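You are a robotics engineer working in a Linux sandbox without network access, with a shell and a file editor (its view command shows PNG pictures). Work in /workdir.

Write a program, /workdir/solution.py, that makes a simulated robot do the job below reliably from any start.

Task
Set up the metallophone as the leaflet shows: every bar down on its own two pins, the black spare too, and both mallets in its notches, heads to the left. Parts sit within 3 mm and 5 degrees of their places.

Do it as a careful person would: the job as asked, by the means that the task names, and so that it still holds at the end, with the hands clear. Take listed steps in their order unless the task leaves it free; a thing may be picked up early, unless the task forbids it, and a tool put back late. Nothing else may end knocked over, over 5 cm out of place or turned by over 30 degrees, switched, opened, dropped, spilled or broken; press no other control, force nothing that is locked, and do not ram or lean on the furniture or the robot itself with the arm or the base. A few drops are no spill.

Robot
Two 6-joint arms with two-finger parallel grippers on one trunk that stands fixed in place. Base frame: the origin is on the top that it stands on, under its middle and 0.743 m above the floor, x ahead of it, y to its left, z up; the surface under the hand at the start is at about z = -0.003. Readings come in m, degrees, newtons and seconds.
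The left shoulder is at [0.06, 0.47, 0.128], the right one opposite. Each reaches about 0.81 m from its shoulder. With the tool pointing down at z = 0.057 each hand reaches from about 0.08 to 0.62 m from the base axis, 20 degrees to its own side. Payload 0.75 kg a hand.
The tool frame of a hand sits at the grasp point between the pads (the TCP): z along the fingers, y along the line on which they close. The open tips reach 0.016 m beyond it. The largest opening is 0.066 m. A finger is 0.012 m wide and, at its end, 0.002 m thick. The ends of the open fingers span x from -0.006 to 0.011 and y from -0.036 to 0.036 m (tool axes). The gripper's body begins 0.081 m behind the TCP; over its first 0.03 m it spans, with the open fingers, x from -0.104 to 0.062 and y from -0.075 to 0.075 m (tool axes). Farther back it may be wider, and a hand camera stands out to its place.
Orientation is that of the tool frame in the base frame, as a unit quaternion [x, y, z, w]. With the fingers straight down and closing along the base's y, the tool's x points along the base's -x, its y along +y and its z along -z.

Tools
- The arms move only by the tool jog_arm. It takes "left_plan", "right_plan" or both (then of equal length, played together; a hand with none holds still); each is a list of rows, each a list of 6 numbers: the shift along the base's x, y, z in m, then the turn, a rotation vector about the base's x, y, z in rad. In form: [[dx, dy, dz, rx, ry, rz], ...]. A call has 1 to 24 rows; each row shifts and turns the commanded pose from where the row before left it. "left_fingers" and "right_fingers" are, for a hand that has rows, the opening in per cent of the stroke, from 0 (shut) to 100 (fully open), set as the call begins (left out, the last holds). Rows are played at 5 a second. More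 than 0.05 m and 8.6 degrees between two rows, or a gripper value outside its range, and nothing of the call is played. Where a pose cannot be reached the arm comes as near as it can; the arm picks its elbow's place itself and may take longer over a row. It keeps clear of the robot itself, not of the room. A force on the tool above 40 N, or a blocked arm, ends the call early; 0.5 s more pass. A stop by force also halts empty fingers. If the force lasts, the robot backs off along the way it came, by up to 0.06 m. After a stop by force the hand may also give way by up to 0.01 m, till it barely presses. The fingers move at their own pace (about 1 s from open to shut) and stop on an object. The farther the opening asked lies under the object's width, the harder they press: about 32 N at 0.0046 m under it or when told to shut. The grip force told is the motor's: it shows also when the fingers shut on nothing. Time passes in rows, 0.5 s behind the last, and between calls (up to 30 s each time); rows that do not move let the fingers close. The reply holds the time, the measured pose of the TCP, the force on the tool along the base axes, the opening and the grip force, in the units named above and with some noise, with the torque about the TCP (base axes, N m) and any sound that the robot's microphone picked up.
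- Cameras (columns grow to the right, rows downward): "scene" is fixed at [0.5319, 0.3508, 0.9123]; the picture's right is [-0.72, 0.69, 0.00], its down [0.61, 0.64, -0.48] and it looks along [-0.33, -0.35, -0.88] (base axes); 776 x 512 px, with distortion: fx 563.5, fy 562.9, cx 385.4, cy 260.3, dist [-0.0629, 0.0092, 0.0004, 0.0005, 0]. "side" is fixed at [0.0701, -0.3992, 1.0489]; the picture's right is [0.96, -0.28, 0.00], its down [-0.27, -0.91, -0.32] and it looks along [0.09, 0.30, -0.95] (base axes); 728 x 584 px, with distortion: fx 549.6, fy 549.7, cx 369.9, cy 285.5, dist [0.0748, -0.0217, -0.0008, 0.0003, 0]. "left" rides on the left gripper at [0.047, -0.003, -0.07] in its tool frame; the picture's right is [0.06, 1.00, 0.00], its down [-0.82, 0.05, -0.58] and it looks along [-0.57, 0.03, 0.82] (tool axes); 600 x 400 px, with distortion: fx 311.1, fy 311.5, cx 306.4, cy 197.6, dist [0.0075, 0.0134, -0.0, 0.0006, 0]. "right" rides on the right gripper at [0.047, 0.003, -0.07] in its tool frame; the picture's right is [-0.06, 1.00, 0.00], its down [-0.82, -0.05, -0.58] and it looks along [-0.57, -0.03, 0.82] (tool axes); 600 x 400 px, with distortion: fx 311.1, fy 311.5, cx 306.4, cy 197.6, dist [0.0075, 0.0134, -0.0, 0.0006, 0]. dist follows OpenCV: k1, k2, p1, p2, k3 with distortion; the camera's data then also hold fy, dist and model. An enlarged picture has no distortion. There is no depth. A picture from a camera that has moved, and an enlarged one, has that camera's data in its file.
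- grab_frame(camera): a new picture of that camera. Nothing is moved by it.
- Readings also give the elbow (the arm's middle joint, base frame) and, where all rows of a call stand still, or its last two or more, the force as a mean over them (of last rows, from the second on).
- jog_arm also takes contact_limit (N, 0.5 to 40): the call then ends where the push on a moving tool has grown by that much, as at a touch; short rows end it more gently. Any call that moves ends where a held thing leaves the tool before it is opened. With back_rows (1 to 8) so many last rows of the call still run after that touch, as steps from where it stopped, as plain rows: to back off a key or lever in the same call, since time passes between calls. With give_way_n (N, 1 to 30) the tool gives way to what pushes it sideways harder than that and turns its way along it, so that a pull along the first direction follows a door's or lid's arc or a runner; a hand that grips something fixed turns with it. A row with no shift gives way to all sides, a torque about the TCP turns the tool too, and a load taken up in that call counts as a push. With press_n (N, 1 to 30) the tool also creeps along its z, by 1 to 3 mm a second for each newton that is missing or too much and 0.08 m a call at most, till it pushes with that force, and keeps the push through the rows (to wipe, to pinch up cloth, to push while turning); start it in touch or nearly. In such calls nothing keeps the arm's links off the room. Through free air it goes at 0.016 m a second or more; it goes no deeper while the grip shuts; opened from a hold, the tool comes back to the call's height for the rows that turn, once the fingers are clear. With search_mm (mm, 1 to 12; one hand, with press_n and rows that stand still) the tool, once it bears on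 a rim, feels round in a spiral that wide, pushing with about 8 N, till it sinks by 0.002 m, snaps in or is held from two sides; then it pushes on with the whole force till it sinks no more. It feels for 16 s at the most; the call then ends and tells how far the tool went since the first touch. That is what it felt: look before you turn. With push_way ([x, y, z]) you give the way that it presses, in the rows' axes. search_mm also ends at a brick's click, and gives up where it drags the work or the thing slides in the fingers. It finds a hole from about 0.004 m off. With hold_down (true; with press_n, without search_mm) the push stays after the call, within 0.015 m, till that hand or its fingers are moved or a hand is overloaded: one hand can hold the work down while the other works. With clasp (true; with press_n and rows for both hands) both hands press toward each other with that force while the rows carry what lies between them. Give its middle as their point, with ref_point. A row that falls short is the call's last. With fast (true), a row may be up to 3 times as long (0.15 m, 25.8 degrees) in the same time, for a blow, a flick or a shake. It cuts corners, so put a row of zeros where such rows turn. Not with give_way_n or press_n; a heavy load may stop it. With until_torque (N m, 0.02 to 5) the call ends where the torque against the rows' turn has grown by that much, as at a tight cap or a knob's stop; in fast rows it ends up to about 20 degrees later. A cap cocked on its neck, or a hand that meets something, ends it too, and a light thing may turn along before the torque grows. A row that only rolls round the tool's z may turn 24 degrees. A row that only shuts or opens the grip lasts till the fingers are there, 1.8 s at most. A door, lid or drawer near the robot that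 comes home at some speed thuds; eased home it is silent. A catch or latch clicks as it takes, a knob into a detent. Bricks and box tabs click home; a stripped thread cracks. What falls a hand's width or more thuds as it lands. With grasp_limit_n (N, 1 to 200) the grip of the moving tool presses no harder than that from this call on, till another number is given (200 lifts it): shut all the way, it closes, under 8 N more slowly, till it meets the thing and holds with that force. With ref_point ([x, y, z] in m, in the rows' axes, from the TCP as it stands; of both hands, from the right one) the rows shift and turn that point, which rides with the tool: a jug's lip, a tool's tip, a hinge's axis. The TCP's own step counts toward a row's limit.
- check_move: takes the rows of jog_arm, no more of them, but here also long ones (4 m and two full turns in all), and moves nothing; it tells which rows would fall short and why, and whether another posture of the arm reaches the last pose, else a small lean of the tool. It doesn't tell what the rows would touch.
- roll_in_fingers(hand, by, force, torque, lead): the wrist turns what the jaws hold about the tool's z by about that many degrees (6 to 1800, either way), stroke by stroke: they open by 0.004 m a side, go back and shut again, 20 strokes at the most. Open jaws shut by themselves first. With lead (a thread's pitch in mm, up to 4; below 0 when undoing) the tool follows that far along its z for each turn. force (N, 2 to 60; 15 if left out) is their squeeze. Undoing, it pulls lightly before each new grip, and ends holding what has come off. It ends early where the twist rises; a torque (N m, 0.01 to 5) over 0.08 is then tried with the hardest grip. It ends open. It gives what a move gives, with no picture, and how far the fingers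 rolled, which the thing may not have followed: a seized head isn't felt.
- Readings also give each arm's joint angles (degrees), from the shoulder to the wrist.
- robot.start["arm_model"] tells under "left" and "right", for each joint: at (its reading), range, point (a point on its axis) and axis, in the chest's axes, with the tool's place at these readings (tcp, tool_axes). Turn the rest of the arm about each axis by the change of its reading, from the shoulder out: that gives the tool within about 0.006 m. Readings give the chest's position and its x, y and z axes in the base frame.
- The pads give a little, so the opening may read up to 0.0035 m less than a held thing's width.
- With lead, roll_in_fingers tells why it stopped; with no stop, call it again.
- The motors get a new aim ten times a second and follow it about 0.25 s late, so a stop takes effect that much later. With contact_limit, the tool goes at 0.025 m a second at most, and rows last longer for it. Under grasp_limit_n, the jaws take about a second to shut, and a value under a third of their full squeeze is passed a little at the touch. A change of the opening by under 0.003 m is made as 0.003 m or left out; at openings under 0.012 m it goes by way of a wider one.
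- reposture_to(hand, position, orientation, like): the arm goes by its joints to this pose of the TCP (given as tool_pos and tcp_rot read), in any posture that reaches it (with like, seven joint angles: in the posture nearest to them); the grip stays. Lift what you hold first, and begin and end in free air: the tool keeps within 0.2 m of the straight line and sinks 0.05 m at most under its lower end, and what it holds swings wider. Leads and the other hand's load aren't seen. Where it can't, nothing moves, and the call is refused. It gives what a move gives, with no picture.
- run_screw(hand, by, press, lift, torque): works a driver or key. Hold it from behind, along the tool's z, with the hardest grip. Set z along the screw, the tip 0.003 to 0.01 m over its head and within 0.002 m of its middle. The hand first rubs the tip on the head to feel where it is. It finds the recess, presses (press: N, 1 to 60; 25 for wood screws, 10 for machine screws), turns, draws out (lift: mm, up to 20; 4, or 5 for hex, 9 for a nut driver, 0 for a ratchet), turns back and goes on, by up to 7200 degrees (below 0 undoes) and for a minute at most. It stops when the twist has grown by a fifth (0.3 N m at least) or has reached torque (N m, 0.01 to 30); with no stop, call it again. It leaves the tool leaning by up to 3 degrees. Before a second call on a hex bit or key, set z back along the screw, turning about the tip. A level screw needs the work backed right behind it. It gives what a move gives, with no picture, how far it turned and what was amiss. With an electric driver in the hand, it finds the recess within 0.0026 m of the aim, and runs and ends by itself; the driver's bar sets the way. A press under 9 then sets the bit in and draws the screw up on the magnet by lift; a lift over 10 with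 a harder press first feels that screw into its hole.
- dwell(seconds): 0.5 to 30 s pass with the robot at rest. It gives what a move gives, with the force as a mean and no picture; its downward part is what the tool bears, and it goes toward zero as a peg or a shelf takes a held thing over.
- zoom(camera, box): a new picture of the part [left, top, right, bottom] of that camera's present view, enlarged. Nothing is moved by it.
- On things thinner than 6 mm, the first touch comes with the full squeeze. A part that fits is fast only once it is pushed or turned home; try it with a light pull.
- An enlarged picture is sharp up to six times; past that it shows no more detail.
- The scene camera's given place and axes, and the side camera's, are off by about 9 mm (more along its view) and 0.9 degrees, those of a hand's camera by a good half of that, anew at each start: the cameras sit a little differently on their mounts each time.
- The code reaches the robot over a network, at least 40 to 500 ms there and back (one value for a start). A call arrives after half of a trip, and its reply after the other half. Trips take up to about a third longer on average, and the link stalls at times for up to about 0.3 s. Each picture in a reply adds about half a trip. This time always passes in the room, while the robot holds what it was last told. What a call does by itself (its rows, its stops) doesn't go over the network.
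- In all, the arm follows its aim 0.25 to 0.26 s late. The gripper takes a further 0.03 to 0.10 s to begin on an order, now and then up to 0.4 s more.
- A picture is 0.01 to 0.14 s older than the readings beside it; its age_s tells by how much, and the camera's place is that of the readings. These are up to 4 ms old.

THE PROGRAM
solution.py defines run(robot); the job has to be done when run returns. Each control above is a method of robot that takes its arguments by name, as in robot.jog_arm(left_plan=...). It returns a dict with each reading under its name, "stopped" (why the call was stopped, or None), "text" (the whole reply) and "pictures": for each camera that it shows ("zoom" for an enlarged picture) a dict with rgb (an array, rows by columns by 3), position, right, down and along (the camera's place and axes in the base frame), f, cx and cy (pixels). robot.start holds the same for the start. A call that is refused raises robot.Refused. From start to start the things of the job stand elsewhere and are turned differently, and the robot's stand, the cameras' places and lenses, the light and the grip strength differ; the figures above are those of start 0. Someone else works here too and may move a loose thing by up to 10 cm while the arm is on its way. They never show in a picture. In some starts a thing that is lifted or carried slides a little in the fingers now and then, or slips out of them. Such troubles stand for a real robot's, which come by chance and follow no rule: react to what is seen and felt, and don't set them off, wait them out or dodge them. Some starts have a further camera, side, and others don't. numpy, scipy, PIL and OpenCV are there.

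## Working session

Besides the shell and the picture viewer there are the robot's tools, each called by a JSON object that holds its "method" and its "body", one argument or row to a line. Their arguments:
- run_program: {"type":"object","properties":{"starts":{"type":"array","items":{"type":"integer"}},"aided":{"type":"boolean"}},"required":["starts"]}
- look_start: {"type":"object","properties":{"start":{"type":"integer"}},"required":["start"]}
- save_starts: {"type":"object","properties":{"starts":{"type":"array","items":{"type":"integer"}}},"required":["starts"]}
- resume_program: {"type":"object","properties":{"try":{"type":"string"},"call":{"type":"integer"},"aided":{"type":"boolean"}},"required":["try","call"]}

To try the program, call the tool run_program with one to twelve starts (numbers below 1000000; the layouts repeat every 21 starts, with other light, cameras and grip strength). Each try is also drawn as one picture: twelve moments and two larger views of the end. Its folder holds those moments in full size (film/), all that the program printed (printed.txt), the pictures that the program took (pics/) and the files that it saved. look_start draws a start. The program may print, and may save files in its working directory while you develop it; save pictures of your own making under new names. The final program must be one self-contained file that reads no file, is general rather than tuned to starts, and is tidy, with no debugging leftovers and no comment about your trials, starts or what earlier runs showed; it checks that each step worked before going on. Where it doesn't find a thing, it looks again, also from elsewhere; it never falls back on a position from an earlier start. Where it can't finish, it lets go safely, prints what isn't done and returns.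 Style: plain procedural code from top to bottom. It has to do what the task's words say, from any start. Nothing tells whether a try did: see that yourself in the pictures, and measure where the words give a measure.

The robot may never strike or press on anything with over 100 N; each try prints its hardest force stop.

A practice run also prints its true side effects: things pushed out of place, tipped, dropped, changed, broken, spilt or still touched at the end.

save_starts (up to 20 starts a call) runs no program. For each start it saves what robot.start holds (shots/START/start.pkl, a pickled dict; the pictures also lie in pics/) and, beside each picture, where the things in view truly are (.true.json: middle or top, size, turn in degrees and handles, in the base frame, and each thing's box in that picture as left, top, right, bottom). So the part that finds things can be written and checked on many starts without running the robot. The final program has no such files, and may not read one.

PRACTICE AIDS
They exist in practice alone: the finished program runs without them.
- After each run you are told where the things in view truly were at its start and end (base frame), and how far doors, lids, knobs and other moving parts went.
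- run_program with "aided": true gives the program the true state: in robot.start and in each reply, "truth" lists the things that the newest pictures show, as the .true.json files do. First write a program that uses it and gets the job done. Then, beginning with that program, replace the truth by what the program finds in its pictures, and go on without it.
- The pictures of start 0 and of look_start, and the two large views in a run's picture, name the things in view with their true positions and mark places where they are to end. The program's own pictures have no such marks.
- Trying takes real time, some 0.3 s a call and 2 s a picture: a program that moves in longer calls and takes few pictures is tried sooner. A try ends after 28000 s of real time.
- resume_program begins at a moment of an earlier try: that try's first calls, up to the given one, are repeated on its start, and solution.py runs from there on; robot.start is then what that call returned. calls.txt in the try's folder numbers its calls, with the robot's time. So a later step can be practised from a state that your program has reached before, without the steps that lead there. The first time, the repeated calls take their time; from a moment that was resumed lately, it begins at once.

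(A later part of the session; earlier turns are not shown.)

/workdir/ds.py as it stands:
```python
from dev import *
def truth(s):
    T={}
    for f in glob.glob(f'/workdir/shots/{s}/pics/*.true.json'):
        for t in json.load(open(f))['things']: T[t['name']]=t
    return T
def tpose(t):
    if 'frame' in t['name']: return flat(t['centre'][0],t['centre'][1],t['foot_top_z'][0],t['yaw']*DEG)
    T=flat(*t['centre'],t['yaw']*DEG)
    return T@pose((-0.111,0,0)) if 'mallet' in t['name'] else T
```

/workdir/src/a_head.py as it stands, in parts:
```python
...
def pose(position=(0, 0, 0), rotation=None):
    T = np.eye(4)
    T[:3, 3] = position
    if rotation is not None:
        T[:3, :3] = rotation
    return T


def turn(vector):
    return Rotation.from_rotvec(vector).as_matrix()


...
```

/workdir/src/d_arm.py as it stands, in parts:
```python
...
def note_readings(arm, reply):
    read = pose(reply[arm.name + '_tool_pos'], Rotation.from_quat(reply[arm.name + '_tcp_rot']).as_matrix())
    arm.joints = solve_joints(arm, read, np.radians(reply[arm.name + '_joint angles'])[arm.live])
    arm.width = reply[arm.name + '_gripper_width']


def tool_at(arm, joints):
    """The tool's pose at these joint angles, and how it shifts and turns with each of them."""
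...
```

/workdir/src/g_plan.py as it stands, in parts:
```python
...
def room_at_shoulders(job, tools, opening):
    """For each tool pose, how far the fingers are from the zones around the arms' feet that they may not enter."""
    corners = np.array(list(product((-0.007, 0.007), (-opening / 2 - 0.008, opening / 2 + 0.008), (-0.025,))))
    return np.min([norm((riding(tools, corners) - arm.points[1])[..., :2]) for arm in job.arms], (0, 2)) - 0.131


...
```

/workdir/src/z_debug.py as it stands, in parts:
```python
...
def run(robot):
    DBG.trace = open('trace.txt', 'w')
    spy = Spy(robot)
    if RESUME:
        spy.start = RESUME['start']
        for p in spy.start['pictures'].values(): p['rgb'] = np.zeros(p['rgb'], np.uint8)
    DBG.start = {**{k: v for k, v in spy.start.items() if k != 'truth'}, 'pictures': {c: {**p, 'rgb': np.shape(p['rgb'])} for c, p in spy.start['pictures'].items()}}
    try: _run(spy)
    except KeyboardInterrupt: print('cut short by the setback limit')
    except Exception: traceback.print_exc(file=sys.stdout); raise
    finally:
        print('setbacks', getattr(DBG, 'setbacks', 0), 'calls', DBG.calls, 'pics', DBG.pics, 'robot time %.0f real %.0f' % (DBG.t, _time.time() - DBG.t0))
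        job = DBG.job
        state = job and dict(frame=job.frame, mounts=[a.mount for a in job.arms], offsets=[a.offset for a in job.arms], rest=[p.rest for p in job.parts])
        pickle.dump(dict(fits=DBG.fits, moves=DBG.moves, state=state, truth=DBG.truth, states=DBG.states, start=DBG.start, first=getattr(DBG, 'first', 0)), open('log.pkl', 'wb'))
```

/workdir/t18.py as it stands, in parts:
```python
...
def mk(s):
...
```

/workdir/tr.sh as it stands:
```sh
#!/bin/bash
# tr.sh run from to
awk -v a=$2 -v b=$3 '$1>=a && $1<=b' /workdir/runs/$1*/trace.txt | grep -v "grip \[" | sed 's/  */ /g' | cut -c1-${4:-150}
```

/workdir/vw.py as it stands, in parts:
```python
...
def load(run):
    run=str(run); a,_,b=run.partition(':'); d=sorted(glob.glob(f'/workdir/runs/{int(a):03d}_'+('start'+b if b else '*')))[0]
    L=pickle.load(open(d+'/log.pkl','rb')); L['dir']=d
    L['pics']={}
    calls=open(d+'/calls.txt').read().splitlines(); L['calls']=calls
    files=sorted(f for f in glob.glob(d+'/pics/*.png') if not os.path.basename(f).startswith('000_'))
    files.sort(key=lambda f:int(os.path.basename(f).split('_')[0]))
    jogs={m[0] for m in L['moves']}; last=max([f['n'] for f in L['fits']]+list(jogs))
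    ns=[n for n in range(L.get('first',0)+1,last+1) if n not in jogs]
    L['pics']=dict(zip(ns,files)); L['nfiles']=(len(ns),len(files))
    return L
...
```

View /workdir/runs/022_start16/film.png

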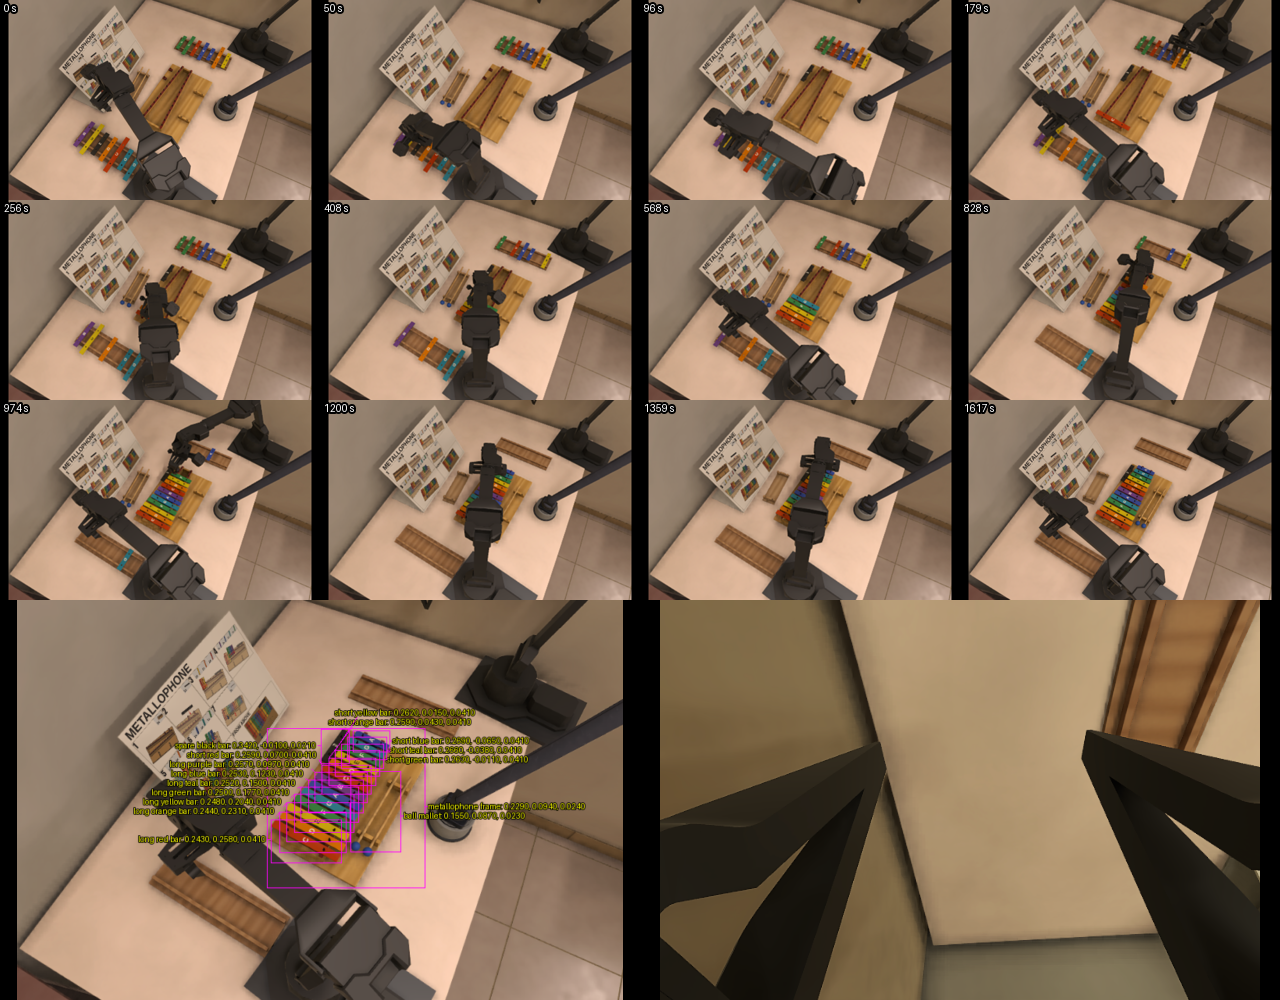

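```bash
cd /workdir && ./tr.sh 022 185 232 130 | grep -v -E "spot|worth|misfit"; ./tr.sh 022 500 530 130 | grep -v -E "spot|worth"
```

```text
 185 420.1 fit#62 frame sup 0.83 n 319 off 0.3 [-0.6 -0. 0.5] [ 0. -0.1 0.1] 
 185 420.1 fit#63 green sup 0.99 n 155 off 0.7 [-0.3 0.9 -0.2] [0.1 0. 0.1] 1.0 1.0 1.0
 185 420.1 at [259.1 170.4 45.3] yaw -86.1 tilt 0.1 SEATED
 185 420.1 advance ======== long teal bar
 185 420.1 plan left cost 10.3 way -1 place -30 open 25 lean 30 seat
 185 420.1 inspect
 188 439.2 travel l [206.6 403.4 103.1] left [0.8 1.2 3.3] [-0.1 0.2 0.5] w 65.7
 189 439.2 fit#64 teal sup 0.99 n 131 off 0.4 [-0.1 -0.3 0.5] [ 0.1 -0.1 -0.5] 1.0 0.9 1.0
 189 439.2 fit#65 teal sup 0.97 n 103 off 1.2 [ 2. 6.1 -6.5] [ 3. -0.6 0.3] 1.0 0.8 1.0
 189 439.2 at [207.3 455.5 18.5] yaw 4.0 tilt 0.1 
 189 439.2 plan left cost 9.5 way -1 place -30 open 25 lean 30 seat
 189 439.2 take
 190 446.1 !! None ["row 3 (row 3: the arm would meet the robot's body; short by 0.005 m and 0.0 degrees)"]
 190 446.1 down l [209.6 422. 48.6] left [ 0.2 -11.8 36.3] [-0.6 -0.4 -0.6] w 25.7
 191 446.1 fit#66 teal sup 0.99 n 150 off 0.2 [ 0.3 -0.1 -0.2] [ 0.1 -0.1 0. ] 1.0 0.9 1.0
 191 446.1 tip [ -0.5 -39.1 51.6] True
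 192 450.1 down l [210. 421.9 48.3] left [ 2.3 -0.3 -1.1] [-0.4 -0.2 0.4] w 25.4
 193 450.1 fit#67 teal sup 1.00 n 192 off 0.6 [ 0.5 -0.5 -0.8] [ 0.1 -0.4 -0.1] 1.0 1.0 1.0
 193 450.1 tip [ 1.9 -27.8 14.8] True
 194 454.1 down l [210.5 421.5 47.5] left [ 0.3 -1.9 0.5] [-0.2 -0.2 0.2] w 25.4
 195 454.1 fit#68 teal sup 1.00 n 188 off 0.3 [-0.1 -0.1 -0.1] [-0.1 -0.6 0. ] 1.0 1.0 1.0
 195 454.1 tip [ 0.6 -29.8 15.6] True
 196 456.1 !! None ["row 5 (row 5: the arm would meet the robot's body; short by 0.003 m and 0.0 degrees)"]
 196 456.1 go l [210.5 421.4 28.4] left [ 2.2 -1.7 15.2] [-0.3 -0.5 -0.2] w 24.8
 197 456.1 fit#69 teal sup 1.00 n 192 off 0.2 [ 0.2 -0. 0.1] [ 0. -0.2 -0. ] 1.0 1.0 1.0
 197 456.1 tip [ 2.3 -29.4 11.2] True
 199 459.4 SETBACK the fingers did not get hold of the long teal bar
 199 459.4 advance ======== long teal bar
 199 459.4 plan left cost 11.0 way -1 place -30 open 25 lean 30 seat
 199 459.4 inspect
 200 464.9 go l [212.6 424.8 103. ] left [-4.1 0.5 0.4] [-0.1 0.6 0.8] w 25.1
 201 466.7 travel l [211.5 409.4 103.1] left [-1.8 -0.2 -1.3] [ 0.2 0.4 -0.1] w 66.0
 202 466.7 fit#70 teal sup 1.00 n 128 off 1.4 [-0.4 -1.1 0.8] [ 0. -0.3 -2.1] 1.0 1.0 1.0
 202 466.7 fit#71 teal sup 0.97 n 107 off 1.3 [ 2.2 4.5 -5.5] [ 3.1 -1.4 -1.1] 1.0 0.9 1.0
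 202 466.7 at [207.3 455.8 18.3] yaw 4.1 tilt 0.0 
 202 466.7 plan left cost 11.6 way -1 place -30 open 25 lean 30 seat
 202 466.7 take
 203 471.8 !! None ["row 3 (row 3: the arm would meet the robot's body; short by 0.011 m and 0.0 degrees)"]
 203 471.8 down l [209.7 422.3 48.5] left [ 2.1 -9.4 32.3] [-0.7 -0. -0.4] w 25.4
 204 471.8 fit#72 teal sup 1.00 n 156 off 0.4 [ 0.4 -0.5 -0.2] [ 0.2 -0.1 -0.1] 1.0 1.0 1.0
 204 471.8 tip [ 1.5 -36.7 47.5] True
 205 475.7 down l [210.1 421.8 48.2] left [ 1.7 -1.2 -0.5] [-0.2 -0.1 0.2] w 25.1
 206 475.7 fit#73 teal sup 0.99 n 188 off 0.5 [ 0.5 -0.4 -0.5] [ 0.1 -0.5 -0. ] 1.0 0.9 1.0
 206 475.7 tip [ 1.6 -28.6 15.3] True
 207 477.4 !! None ["row 4 (row 4: the arm would meet the robot's body; short by 0.004 m and 0.0 degrees)"]
 207 477.4 go l [210.6 421.4 28.6] left [ 4.2 -1.9 8.4] [-0.2 -0.8 -0.2] w 25.7
 208 477.4 fit#74 teal sup 1.00 n 188 off 0.3 [-0. 0.5 -0.4] [0.2 0.2 0.1] 1.0 1.0 1.0
 208 477.4 tip [ 4.3 -30.1 5.2] True
 209 478.7 !! stopped in row 1 (left hand): the force on the tool passed its limit at 61 N (the readings are from after the stop);
 209 478.7 SETBACK the left arm was stopped: stopped in row 1 (left hand): the force on the tool passed its limit at 61 N (the rea
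 209 478.7 advance ======== long teal bar
 209 478.7 plan left cost 11.0 way -1 place -30 open 25 lean 30 seat
 209 478.7 inspect
 210 483.9 go l [211.9 420.2 103.1] left [-2.3 0.6 -0.3] [-0.1 0.1 0.5] w 15.8
 211 485.8 travel l [211.5 409.8 103.1] left [ 0.3 -0.2 -1.2] [ 0.2 0.5 -0.1] w 66.0
 212 485.8 fit#75 teal sup 1.00 n 127 off 0.9 [-0.4 -1. 0.6] [ 0.4 -0.1 -1.3] 1.0 1.0 1.0
 212 485.8 fit#76 teal sup 0.98 n 109 off 1.3 [ 1.5 3.6 -4.3] [ 2.5 -1.5 1.4] 1.0 0.9 1.0
 212 485.8 at [201.1 456.3 17.8] yaw 2.8 tilt 0.4 
 212 485.8 plan left cost 14.6 way -1 place -42 open 25 lean 30 seat
 212 485.8 take
 213 490.5 !! None ["row 3 (row 3: the arm would meet the robot's body; short by 0.012 m and 0.0 degrees)"]
 213 490.5 down l [203.3 410.7 47.7] left [ 7.9 -3.8 31.3] [-0.7 -0.1 0.8] w 25.4
 214 490.5 fit#77 teal sup 0.99 n 154 off 0.4 [ 0.6 -0.9 0.4] [-0.1 -0. -0.1] 1.0 0.9 1.0
 214 490.5 tip [ 7.5 -42.8 46. ] True
 215 494.4 down l [203.8 409.8 48.2] left [ 2.2 -3.8 0.5] [-0.4 -0.7 -0.3] w 25.1
 216 494.4 fit#78 teal sup 1.00 n 198 off 0.5 [ 0.2 -0.1 -1. ] [ 0.1 0.1 -0.1] 1.0 1.0 1.0
 216 494.4 tip [ 2. -43.5 16.5] True
 217 498.4 down l [204. 409.7 47.1] left [ 0. -2.5 5.9] [-0.4 -0.2 0.1] w 24.8
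 218 498.4 fit#79 teal sup 1.00 n 183 off 0.4 [-0.1 -0.2 0.2] [0. 0.7 0. ] 1.0 1.0 1.0
 218 498.4 tip [ -0. -42.4 20.9] True
 219 500.3 !! None ["row 5 (row 5: the arm would meet the robot's body; short by 0.007 m and 0.0 degrees)"]
 219 500.3 go l [203.9 409.5 28.3] left [ 0.5 -2.5 23.3] [-0.3 -0.1 0.1] w 25.1
 220 500.3 fit#80 teal sup 1.00 n 196 off 0.1 [ 0.1 0.1 -0. ] [0. 0.1 0. ] 1.0 1.0 1.0
 220 500.3 tip [ 0.4 -42.6 19.5] True
 222 503.6 SETBACK the fingers did not get hold of the long teal bar
 222 503.6 advance ======== long teal bar
 222 503.6 plan left cost 14.4 way -1 place -54 open 33 lean 30 seat
 222 503.6 inspect
 223 510.4 go l [206.4 411.5 103.1] left [-5.6 3.3 1.9] [0.4 1. 0.4] w 25.1
 224 512.2 travel l [205.2 385.6 103.1] left [-0.8 -0.3 -0.8] [-0.2 0.1 0. ] w 66.0
 225 512.2 fit#81 teal sup 0.99 n 132 off 0.6 [-0.4 -1.6 1. ] [ 0. -0. 0.7] 1.0 0.9 1.0
 225 512.2 fit#82 teal sup 0.80 n 93 off 1.7 [ 0.2 0.9 -1.1] [ 0.8 -0. -2.6] 0.7 0.9 1.0
 225 512.2 at [201. 455.1 18.4] yaw 2.8 tilt 0.0 
 225 512.2 plan left cost 14.5 way -1 place -54 open 33 lean 30 seat
 225 512.2 take
 226 518.9 !! None ["row 5 (row 5: the arm would meet the robot's body; short by 0.004 m and 1.0 degrees)"]
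 226 518.9 down l [203.8 397.6 48.5] left [ 4.9 -6.7 16.1] [-1.2 -0.3 -0.3] w 32.9
 227 518.9 fit#83 teal sup 1.00 n 170 off 0.4 [ 0.3 0. -0.9] [ 0.1 0.1 -0.1] 1.0 1.0 1.0
 227 518.9 tip [ 4.5 -59. 32.2] True
 228 522.8 down l [204. 397.6 47.5] left [0.6 0.7 0.2] [-0.3 -0.1 0.7] w 32.9
 229 522.8 fit#84 teal sup 1.00 n 188 off 0.3 [ 0.4 -0.1 -0.3] [ 0. 0.3 -0.1] 1.0 1.0 1.0
 229 522.8 tip [ 0.5 -51.1 15.5] True
 230 525.2 go l [204.4 397.5 28.2] left [ 0.5 -0.7 2.5] [ 0.1 -0.1 0.1] w 32.5
 231 525.2 fit#85 teal sup 1.00 n 196 off 0.2 [ 0.1 -0.2 -0.4] [ 0. 0.2 -0. ] 1.0 1.0 1.0
 231 525.2 tip [ 0.6 -52.4 -0.9] True
 232 527.7 go l [204.4 397.3 27.8] left [1.6 0.8 0.2] [ 0.1 -0. 0.3] w 32.5
 501 1119.3 go l [411.6 188.7 44.1] left [ 0.4 -1.1 0.2] [-0.2 0.2 -0.1] w 3.1
 502 1121.5 go l [412. 187.6 116.2] left [-0.8 1. 2.3] [ 0. -0. -0.1] w 3.1
 502 1121.5 deliver
 503 1124.8 travel l [162.8 135.1 107.7] left [ 3.4 -1.2 0.8] [-0.2 -0.6 0.4] w 3.1
 504 1124.8 fit#264 ball sup 0.92 n 70 off 1.0 [ 0.1 -0.4 2.8] [-1.5 -0. -0.1] 1.0 0.8
 504 1124.8 fit#265 frame sup 0.50 n 48 off 1.1 [3.5 1. 1.8] [ 0.3 -0.3 -0.2] 
 504 1124.8 fit#266 frame sup 0.51 n 49 off 0.6 [4. 1. 3.7] [ 1. -0.5 -0.4] 
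 504 1124.8 seat_load
 505 1129.9 down l [162.2 136.9 45.8] left [-2. -1.1 -2.7] [0. 0.5 0.2] w 3.1
 506 1129.9 fit#267 ball sup 0.81 n 63 off 0.3 [ 0.1 -0.4 -0.3] [0.1 0. 0.1] 1.0 0.6
 506 1129.9 fit#268 ball sup 0.81 n 63 off 0.3 [ 0.1 -0.7 -0.5] [-0.4 0. 0.1] 1.0 0.6
 506 1129.9 fit#269 ball sup 0.81 n 63 off 0.3 [ 0.1 -0.7 -0.5] [-0.5 -0. 0.1] 1.0 0.6
 506 1129.9 fit#270 frame sup 0.49 n 25 off 0.6 [ 0.2 -0.5 -1. ] [ 0.1 0.1 -0.1] 
 506 1129.9 fit#271 frame sup 0.67 n 36 off 0.8 [-0.3 -0.3 -4.4] [-1.7 0.3 0.3] 
 506 1129.9 misfit 2.45 [10.8 12. ]
 507 1135.2 down l [162.2 136.5 46. ] left [-1.1 0.9 1.7] [ 0. -0.3 0.2] w 3.1
 508 1135.2 fit#272 ball sup 0.84 n 65 off 0.1 [ 0. -0.1 -0. ] [-0. 0. 0.] 1.0 0.7
 508 1135.2 fit#273 ball sup 0.84 n 65 off 0.2 [ 0. -0.3 -0.1] [-0.3 0. 0. ] 1.0 0.7
 508 1135.2 fit#274 ball sup 0.84 n 65 off 0.1 [ 0. -0.3 -0.1] [-0.4 0. 0. ] 1.0 0.7
 508 1135.2 fit#275 frame sup 0.53 n 37 off 0.4 [-0.2 -0.1 -0.1] [ 0.1 0.1 -0.1] 
 508 1135.2 fit#276 frame sup 0.55 n 38 off 0.1 [-0.1 -0.2 0.2] [ 0.2 0. -0.3] 
 508 1135.2 misfit 1.30 [13.6 13.6]
 509 1139.9 go l [162.2 136.3 34.5] left [-1.5 -0.4 -0.9] [0. 0.8 0.2] w 3.1
 510 1139.9 fit#277 ball sup 0.89 n 69 off 1.0 [ 0. -0.3 2.1] [-1.6 0. 0. ] 1.0 0.8
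 510 1139.9 fit#278 frame sup 0.87 n 24 off 0.6 [ 0.4 -0.4 -0. ] [ 0.1 -0.1 -0.2] 
 510 1139.9 misfit 1.00 [ 0.8 -3.8]
 511 1142.7 go l [161.4 135.7 34.7] left [-0.2 1.6 -2.1] [ 0.2 0.2 -0.4] w 3.1
 511 1142.7 slip_in True
 511 1142.7 let_go
 513 1146.3 go l [158.7 137. 52.9] left [4.5 0.8 1.6] [-0.1 -0.6 0.3] w 12.1
 514 1147.7 go l [163.2 137.8 103.6] left [ 1.9 -0.8 -1.5] [ 0.2 -0.1 -0. ] w 12.1
 514 1147.7 inspect
 515 1149.8 travel l [159.6 135.8 104.1] left [-0.9 -0.5 1.3] [-0.5 -0.1 -0.1] w 65.7
 516 1149.8 fit#279 frame sup 0.67 n 107 off 2.2 [1.6 2.9 5.9] [ 1.2 -0.9 0.3] 
 516 1149.8 fit#280 frame sup 0.68 n 109 off 0.9 [1.9 3. 6.9] [ 1.3 -1.1 0.3] 
 516 1149.8 misfit 2.06 [-0.2 -5.3]
 516 1149.8 fit#281 ball sup 0.78 n 55 off 1.3 [ 1.3 0.1 -0.7] [0.4 0. 0.1] 1.0 0.6
 516 1149.8 fit#282 ball sup 0.83 n 59 off 2.3 [ 0.5 -1.6 -4.1] [0.4 0. 2.6] 1.0 0.7
 516 1149.8 fit#283 ball sup 0.81 n 58 off 2.3 [ 0.2 -6.8 -11.6] [1. 0. 1.1] 1.0 0.7
 516 1149.8 fit#284 ball sup 0.85 n 60 off 0.3 [ 0.8 -0.5 -4.5] [2.7 0. 0.5] 1.0 0.8
 516 1149.8 fit#285 ball sup 0.71 n 50 off 1.3 [0.8 3.8 3.7] [0.2 0. 1.2] 1.0 0.5
 516 1149.8 fit#286 ball sup 0.00 n 0 off 0.0 [0. 0. 0.] [0. 0. 0.] 
 516 1149.8 fit#287 ball sup 0.81 n 57 off 1.7 [ 0.4 -4.8 -8.9] [1. 0. 1.1] 1.0 0.7
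 516 1149.8 fit#288 ball sup 0.40 n 37 off 0.6 [ 0.6 -0.7 -6.6] [ 2.4 -0. 0.3] 0.3 0.5
 516 1149.8 misfit 2.40 [-3. -0.4]
 516 1149.8 at [155.1 194.1 23.9] yaw -175.9 tilt 0.9 
 516 1149.8 advance ======== first mallet
 516 1149.8 plan left cost 1.2 way 1 place 60 open 20 lean 10 seat
 516 1149.8 inspect
 517 1155.7 travel l [159.1 138.7 103.2] left [-2.7 0.1 3.3] [-0.1 0.3 -0.1] w 65.7
 518 1155.7 fit#289 frame sup 0.70 n 131 off 0.3 [ 0.4 -0.4 0.2] [-0.1 -0.2 -0.1] 
 518 1155.7 fit#290 frame sup 0.70 n 131 off 0.1 [ 0.4 -0.4 0.3] [-0.1 -0.2 -0.1] 
 518 1155.7 misfit 2.40 [-3. -0.4]
 518 1155.7 fit#291 ball sup 0.74 n 51 off 1.3 [ 1.3 0.4 -0.7] [0.4 0. 0.2] 1.0 0.6
 518 1155.7 fit#292 ball sup 0.78 n 54 off 1.0 [-0.1 0.4 -0.4] [0.6 0. 1.1] 1.0 0.6
 518 1155.7 fit#293 ball sup 0.78 n 55 off 2.5 [ 0.8 -2.8 -8.5] [2.5 0. 2.6] 1.0 0.6
 518 1155.7 fit#294 ball sup 0.77 n 54 off 0.2 [-0.1 0.4 -0.4] [ 1.1 -0. 0. ] 1.0 0.6
 518 1155.7 fit#295 ball sup 0.74 n 49 off 1.7 [-0. 4.8 7.4] [-1.9 0. 0.7] 1.0 0.6
 518 1155.7 fit#296 ball sup 0.00 n 0 off 0.0 [0. 0. 0.] [0. 0. 0.] 
 518 1155.7 fit#297 ball sup 0.71 n 50 off 1.8 [ 0.8 -3.9 -9.3] [2.8 0. 1.4] 1.0 0.5
 518 1155.7 fit#298 ball sup 0.47 n 45 off 1.3 [-0.9 -0.1 -6.2] [ 2.7 -0. 0.9] 0.4 0.6
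 518 1155.7 misfit 1.24 [-0.5 0.5]
 518 1155.7 at [155.5 191.9 26.8] yaw -176.0 tilt 0.4 SEATED
 518 1155.7 advance ======== second mallet
 518 1155.7 plan left cost 1.1 way 1 place 60 open 27 lean 0 seat
 518 1155.7 inspect
 519 1162.9 travel l [447.3 196.5 103.8] left [-0.6 1.9 -1.2] [-0.1 0.2 0.1] w 65.7
 520 1162.9 misfit 339.51 [-9.7 -0.4]
 520 1162.9 fit#299 ball sup 0.97 n 66 off 1.5 [ 0.5 0.1 -2.4] [-2.7 0. 1.5] 1.0 0.9
 520 1162.9 misfit 338.85 [-15.8 -23.4]
 520 1162.9 at [432.7 254.9 13.4] yaw -168.8 tilt -2.7 
 520 1162.9 plan left cost 1.1 way 1 place 60 open 27 lean 0 seat
 520 1162.9 take
 521 1167.4 down l [444. 198. 42.1] left [ 1.6 -0.2 -0.4] [-0.4 0.5 0. ] w 26.7
 522 1167.4 fit#300 ball sup 0.94 n 103 off 0.9 [0. 1.5 2.1] [-1.1 0. -0.2] 1.0 0.9
 522 1167.4 tip [-1.8 58. 14.4] True
 523 1170.4 go l [444. 196.3 22. ] left [-1. 0.5 1.1] [ 0. -0.1 0. ] w 26.7
 524 1170.4 fit#301 ball sup 0.96 n 109 off 0.5 [-0. 1. 0.7] [-0.2 0. 0. ] 1.0 0.9
 524 1170.4 tip [ 0.4 58.5 -5. ] True
 526 1174.4 go l [442.7 196.4 44.8] left [ 0.3 0.2 -0. ] [0.3 0. 0. ] w 5.3
 527 1176.8 go l [443. 196.5 123. ] left [ 0.1 -1. -0.3] [-0. 0.3 -0. ] w 5.3
 527 1176.8 deliver
 528 1180.4 travel l [131.5 133. 109.5] left [-0.6 1. 2.7] [-0.6 -0.8 0.1] w 5.3
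 529 1180.4 fit#302 ball sup 0.99 n 77 off 0.7 [ 0.7 0. -0.1] [ 0.2 -0. 0.5] 1.0 1.0
 529 1180.4 fit#303 frame sup 0.46 n 40 off 0.5 [-0.6 0.3 0.9] [ 0.3 0.1 -0.1] 
 529 1180.4 fit#304 frame sup 0.51 n 45 off 0.6 [-0.7 0.5 2.3] [ 1.3 0.5 -0.1] 
 529 1180.4 SETBACK the frame is not where it was
 529 1180.4 advance ======== second mallet
 529 1180.4 locate_frame
```

```bash
cd /workdir && python3 vw.py 022 3 1.05 264+265 267+271 277+278 289+292 302+303 69
```

```text
(223, 224)
```

View /workdir/m0.png

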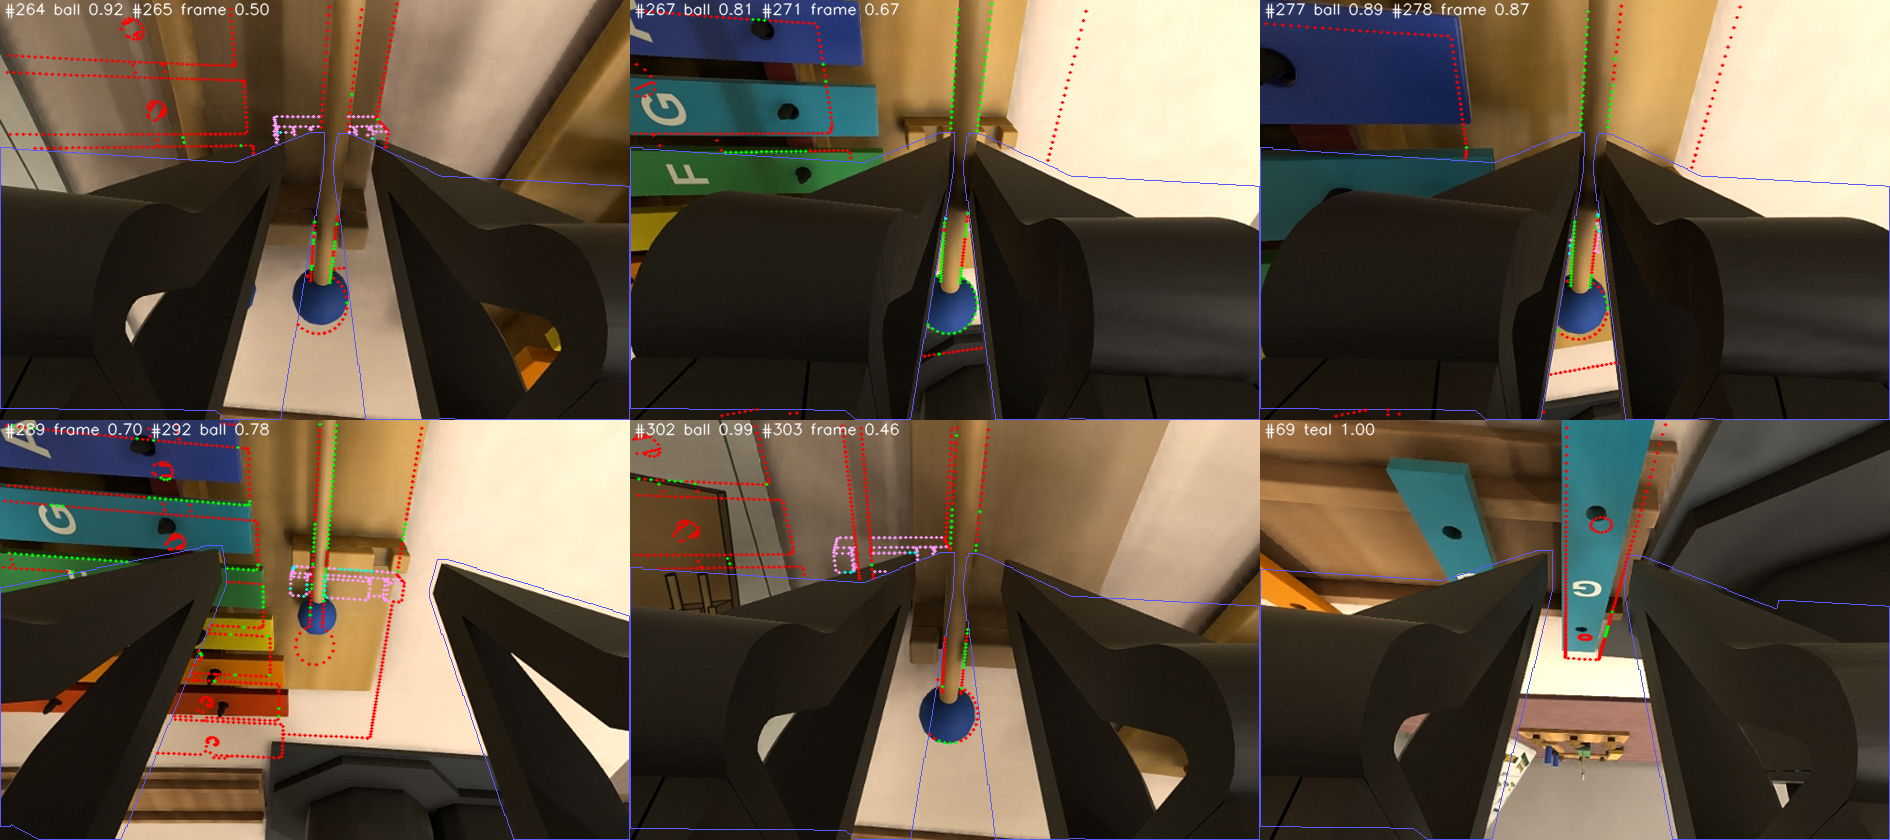

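```bash
cd /workdir && ls runs/022*/pics | head -3; sed -i "s/    L\['pics'\]=dict(zip(ns,files))/    if L.get('first'): files=files[max(len(files)-len(ns),0):]\n&/" vw.py && sed -i "s/last=max(\[f\['n'\] for f in L\['fits'\]\]+list(jogs))/last=L.get('last') or max([f['n'] for f in L['fits']]+list(jogs))/" vw.py && sed -i "s/first=getattr(DBG, 'first', 0))/first=getattr(DBG, 'first', 0), last=DBG.calls)/" src/z_debug.py && python3 vw.py 022 3 1.05 264+265 267+271 277+278 289+292 302+303 69
```

```text
087_left.json
087_left.png
090_left.json
(223, 223)
```

View /workdir/m0.png

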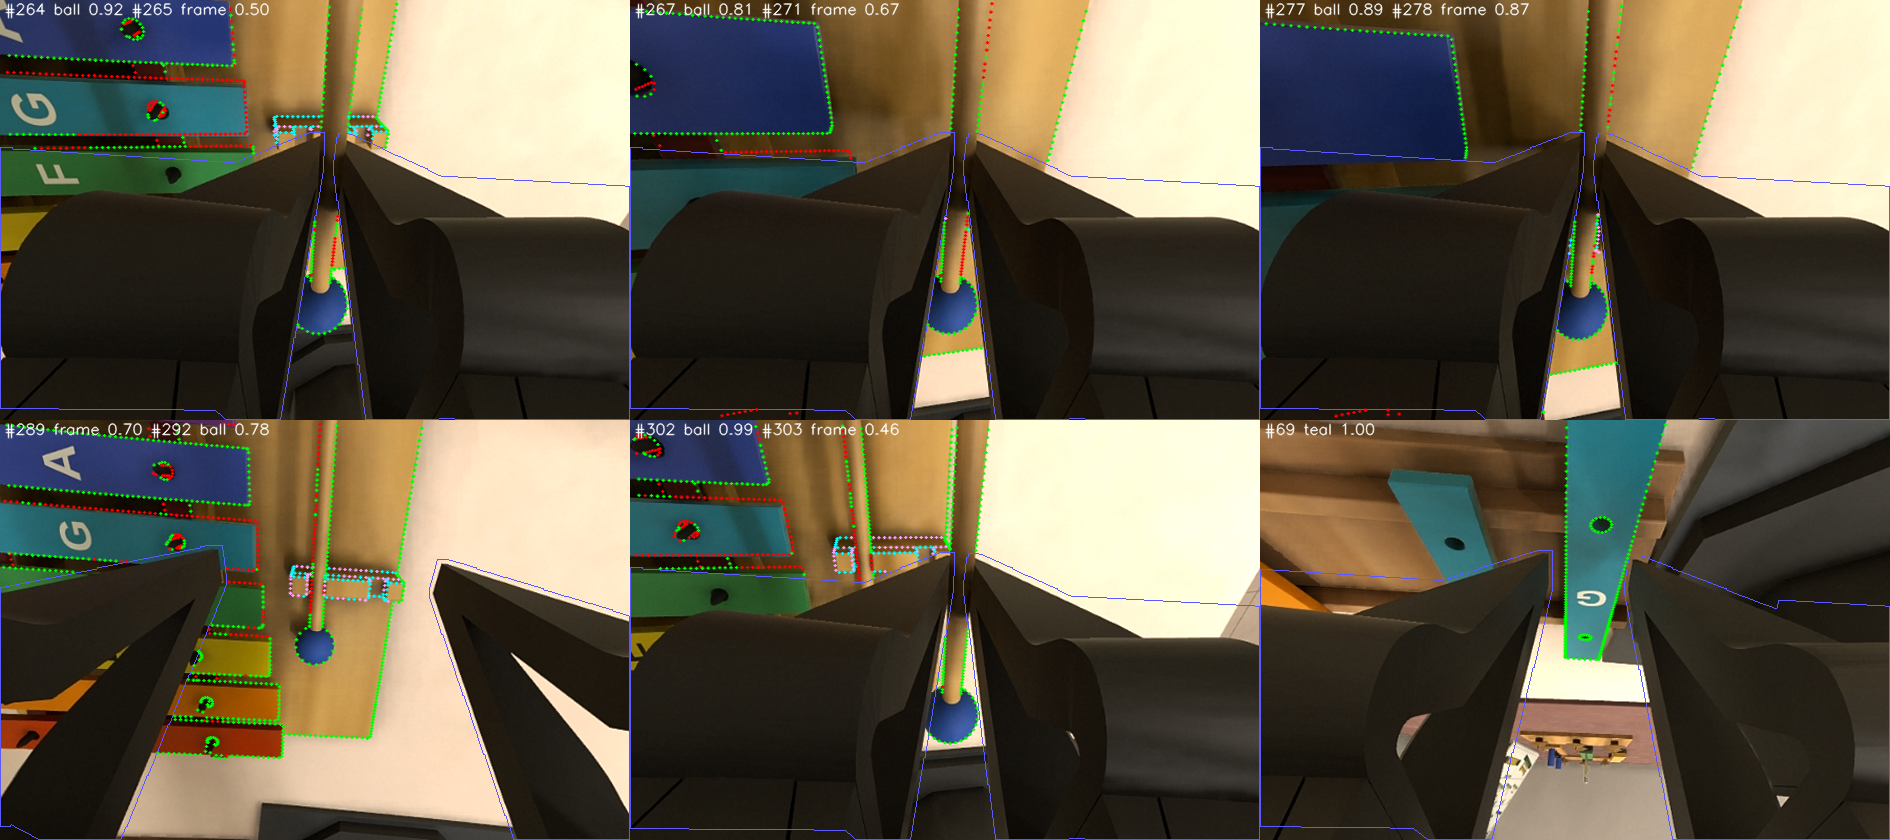

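```bash
cd /workdir && cat > t46.py <<'E'
from vw import *
from t18 import mk
L=load('022'); job=mk(16); a=job.arms[0]; prev=None
for n,kw,o in L['moves']:
    if 189<=n<=233 and 'left_plan' in kw:
        note_readings(a,prev); w=a.width; T=tool_at(a,a.joints)[0]; rooms=[]
        for r in kw['left_plan']:
            T=pose(T[:3,3]+r[:3],turn(r[3:])@T[:3,:3]); rooms.append(room_at_shoulders(job,T[None],w)[0]*1000)
        note_readings(a,o); T=tool_at(a,a.joints)[0]
        print(n,'w%.0f'%(w*1000),np.round(rooms[:7]),'end %.0f'%rooms[-1],'got',(T[:3,3]*1000).round(),'%.0f'%(room_at_shoulders(job,T[None],a.width)[0]*1000),o['left_force'],[v[:5]+v[-26:-17] for k,v in o.items() if 'reach' in k])
    prev=o
E
python3 t46.py; ./tr.sh 022 676 686 130 | grep -v -E "spot|worth|fit#"
```

```text
190 w66 [-10. -11. -12. -12. -12. -14. -16.] end -16 got [206. 423.  88.] 6 [0.6, -1.3, 2.2] ['row 3y 0.005 m']
192 w26 [6. 6. 6. 6. 4. 2. 2.] end 2 got [208. 434.  51.] 4 [2.5, -2.2, 3.9] []
194 w25 [5. 6. 6. 7. 5. 3. 3.] end 3 got [206. 432.  52.] 4 [2.7, -5.0, 4.8] []
196 w25 [4. 4. 4. 3. 3. 3. 2.] end 2 got [208. 433.  47.] 5 [4.7, -5.2, 5.2] ['row 5y 0.003 m']
198 w25 [5. 5. 5.] end 5 got [204. 437.  45.] 12 [0.2, -0.5, 0.7] []
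199 w0 [12. 12.] end 12 got [208. 437.  45.] 5 [7.5, -1.3, -0.6] []
200 w23 [6. 8. 9. 8. 8. 7. 7.] end 7 got [204. 438. 106.] 0 [-0.2, 1.1, -3.7] []
201 w25 [4. 9. 9. 9. 9. 9.] end 9 got [205. 422. 105.] -10 [-2.6, 3.7, -0.8] []
203 w66 [-11. -13. -15. -15. -17. -20. -20.] end -20 got [207. 426.  84.] 7 [0.6, -1.6, 2.8] ['row 3y 0.011 m']
205 w25 [7. 6. 6. 6. 4. 2. 2.] end 2 got [207. 433.  51.] 4 [2.9, -1.5, 3.2] []
207 w25 [4. 4. 3. 3. 3. 3. 3.] end 3 got [210. 432.  41.] 7 [0.3, -4.1, 30.2] ['row 4y 0.004 m']
209 w26 [7. 7. 7.] end 7 got [208. 433.  41.] 9 [1.2, 0.5, 0.0] []
210 w16 [ 9. 10. 11. 11. 10. 10.  9.] end 9 got [205. 433. 106.] 6 [-0.1, 1.3, -4.4] []
211 w16 [ 9. 13. 13. 13. 13. 13.] end 13 got [207. 422. 105.] -8 [-2.3, 4.0, -1.0] []
213 w66 [ -9. -12. -14. -15. -17. -19. -19.] end -19 got [207. 420.  82.] 9 [1.3, 0.1, 3.0] ['row 3y 0.012 m']
215 w25 [8. 7. 6. 5. 3. 1. 1.] end 1 got [202. 419.  52.] 5 [3.6, -4.5, 4.6] []
217 w25 [5. 5. 6. 6. 4. 2. 2.] end 2 got [200. 420.  57.] 3 [6.7, -7.0, 2.3] []
219 w25 [3. 3. 3. 3. 2. 2. 2.] end 2 got [201. 420.  55.] 3 [3.5, -13.1, 8.3] ['row 5y 0.007 m']
221 w25 [3. 3. 3.] end 3 got [199. 426.  53.] 11 [-0.1, -1.6, 1.7] []
222 w0 [11. 11.] end 11 got [202. 425.  53.] 4 [7.9, -7.1, -1.5] []
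223 w24 [5. 6. 7. 7. 7. 6. 6.] end 6 got [197. 427. 108.] -3 [-0.2, 0.2, -3.8] []
224 w25 [ 6. 16. 16. 16. 16. 16.] end 16 got [201. 398. 106.] -1 [-1.1, 4.7, -0.5] []
226 w66 [ -2.  -5.  -7.  -8. -11. -13. -13.] end -13 got [205. 404.  68.] 11 [0.2, -1.4, 2.7] ['row 5y 0.004 m']
228 w33 [11. 10.  9.  9.  6.  4.  4.] end 4 got [201. 412.  52.] 4 [1.5, -1.3, 3.4] []
230 w33 [4. 4. 4. 4. 4. 4. 4.] end 4 got [202. 410.  35.] 6 [3.9, -2.0, 4.1] []
232 w32 [6. 6. 6. 5. 5. 5. 5.] end 5 got [203. 411.  32.] 6 [3.4, -2.2, 4.0] []
 676 1543.0 down l [135.4 88.4 48.1] left [ 0.2 0. -0.9] [0. 0.3 0. ] w 3.1
 677 1543.0 misfit 3.49 [13.1 23.8]
 678 1548.0 down l [133.9 87.4 41.4] left [0.2 0.1 1.3] [-0.6 0.4 0. ] w 3.1
 679 1548.0 misfit 0.38 [12.4 13.3]
 680 1552.1 go l [133.9 87.5 30.2] left [ 0.1 1.6 -1.8] [ 0.3 0. -0.4] w 3.1
 681 1552.1 misfit 1.75 [-0.8 -2.2]
 682 1555.3 go l [134.1 89.4 30.2] left [-0.8 0.8 -1.1] [ 0.3 0.1 -0.3] w 3.1
 682 1555.3 slip_in True
 682 1555.3 let_go
 684 1558.7 go l [132.3 90.9 49.3] left [ 0.6 -3.2 2.1] [-0.5 0.1 0.1] w 12.1
 685 1560.1 go l [132.9 87.6 103.8] left [0.1 2.7 0.8] [-0.2 -0.2 0.3] w 12.1
 685 1560.1 inspect
 685 1560.1 SETBACK the left arm does not reach there
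 685 1560.1 advance ======== second mallet
 685 1560.1 plan left cost 1.6 way 1 place 104 open 20 lean 12 seat
 685 1560.1 inspect
 686 1562.7 travel l [134.6 90.8 103.7] left [ 0.4 -1.6 1. ] [ 0.1 -0. 0.2] w 66.0
```

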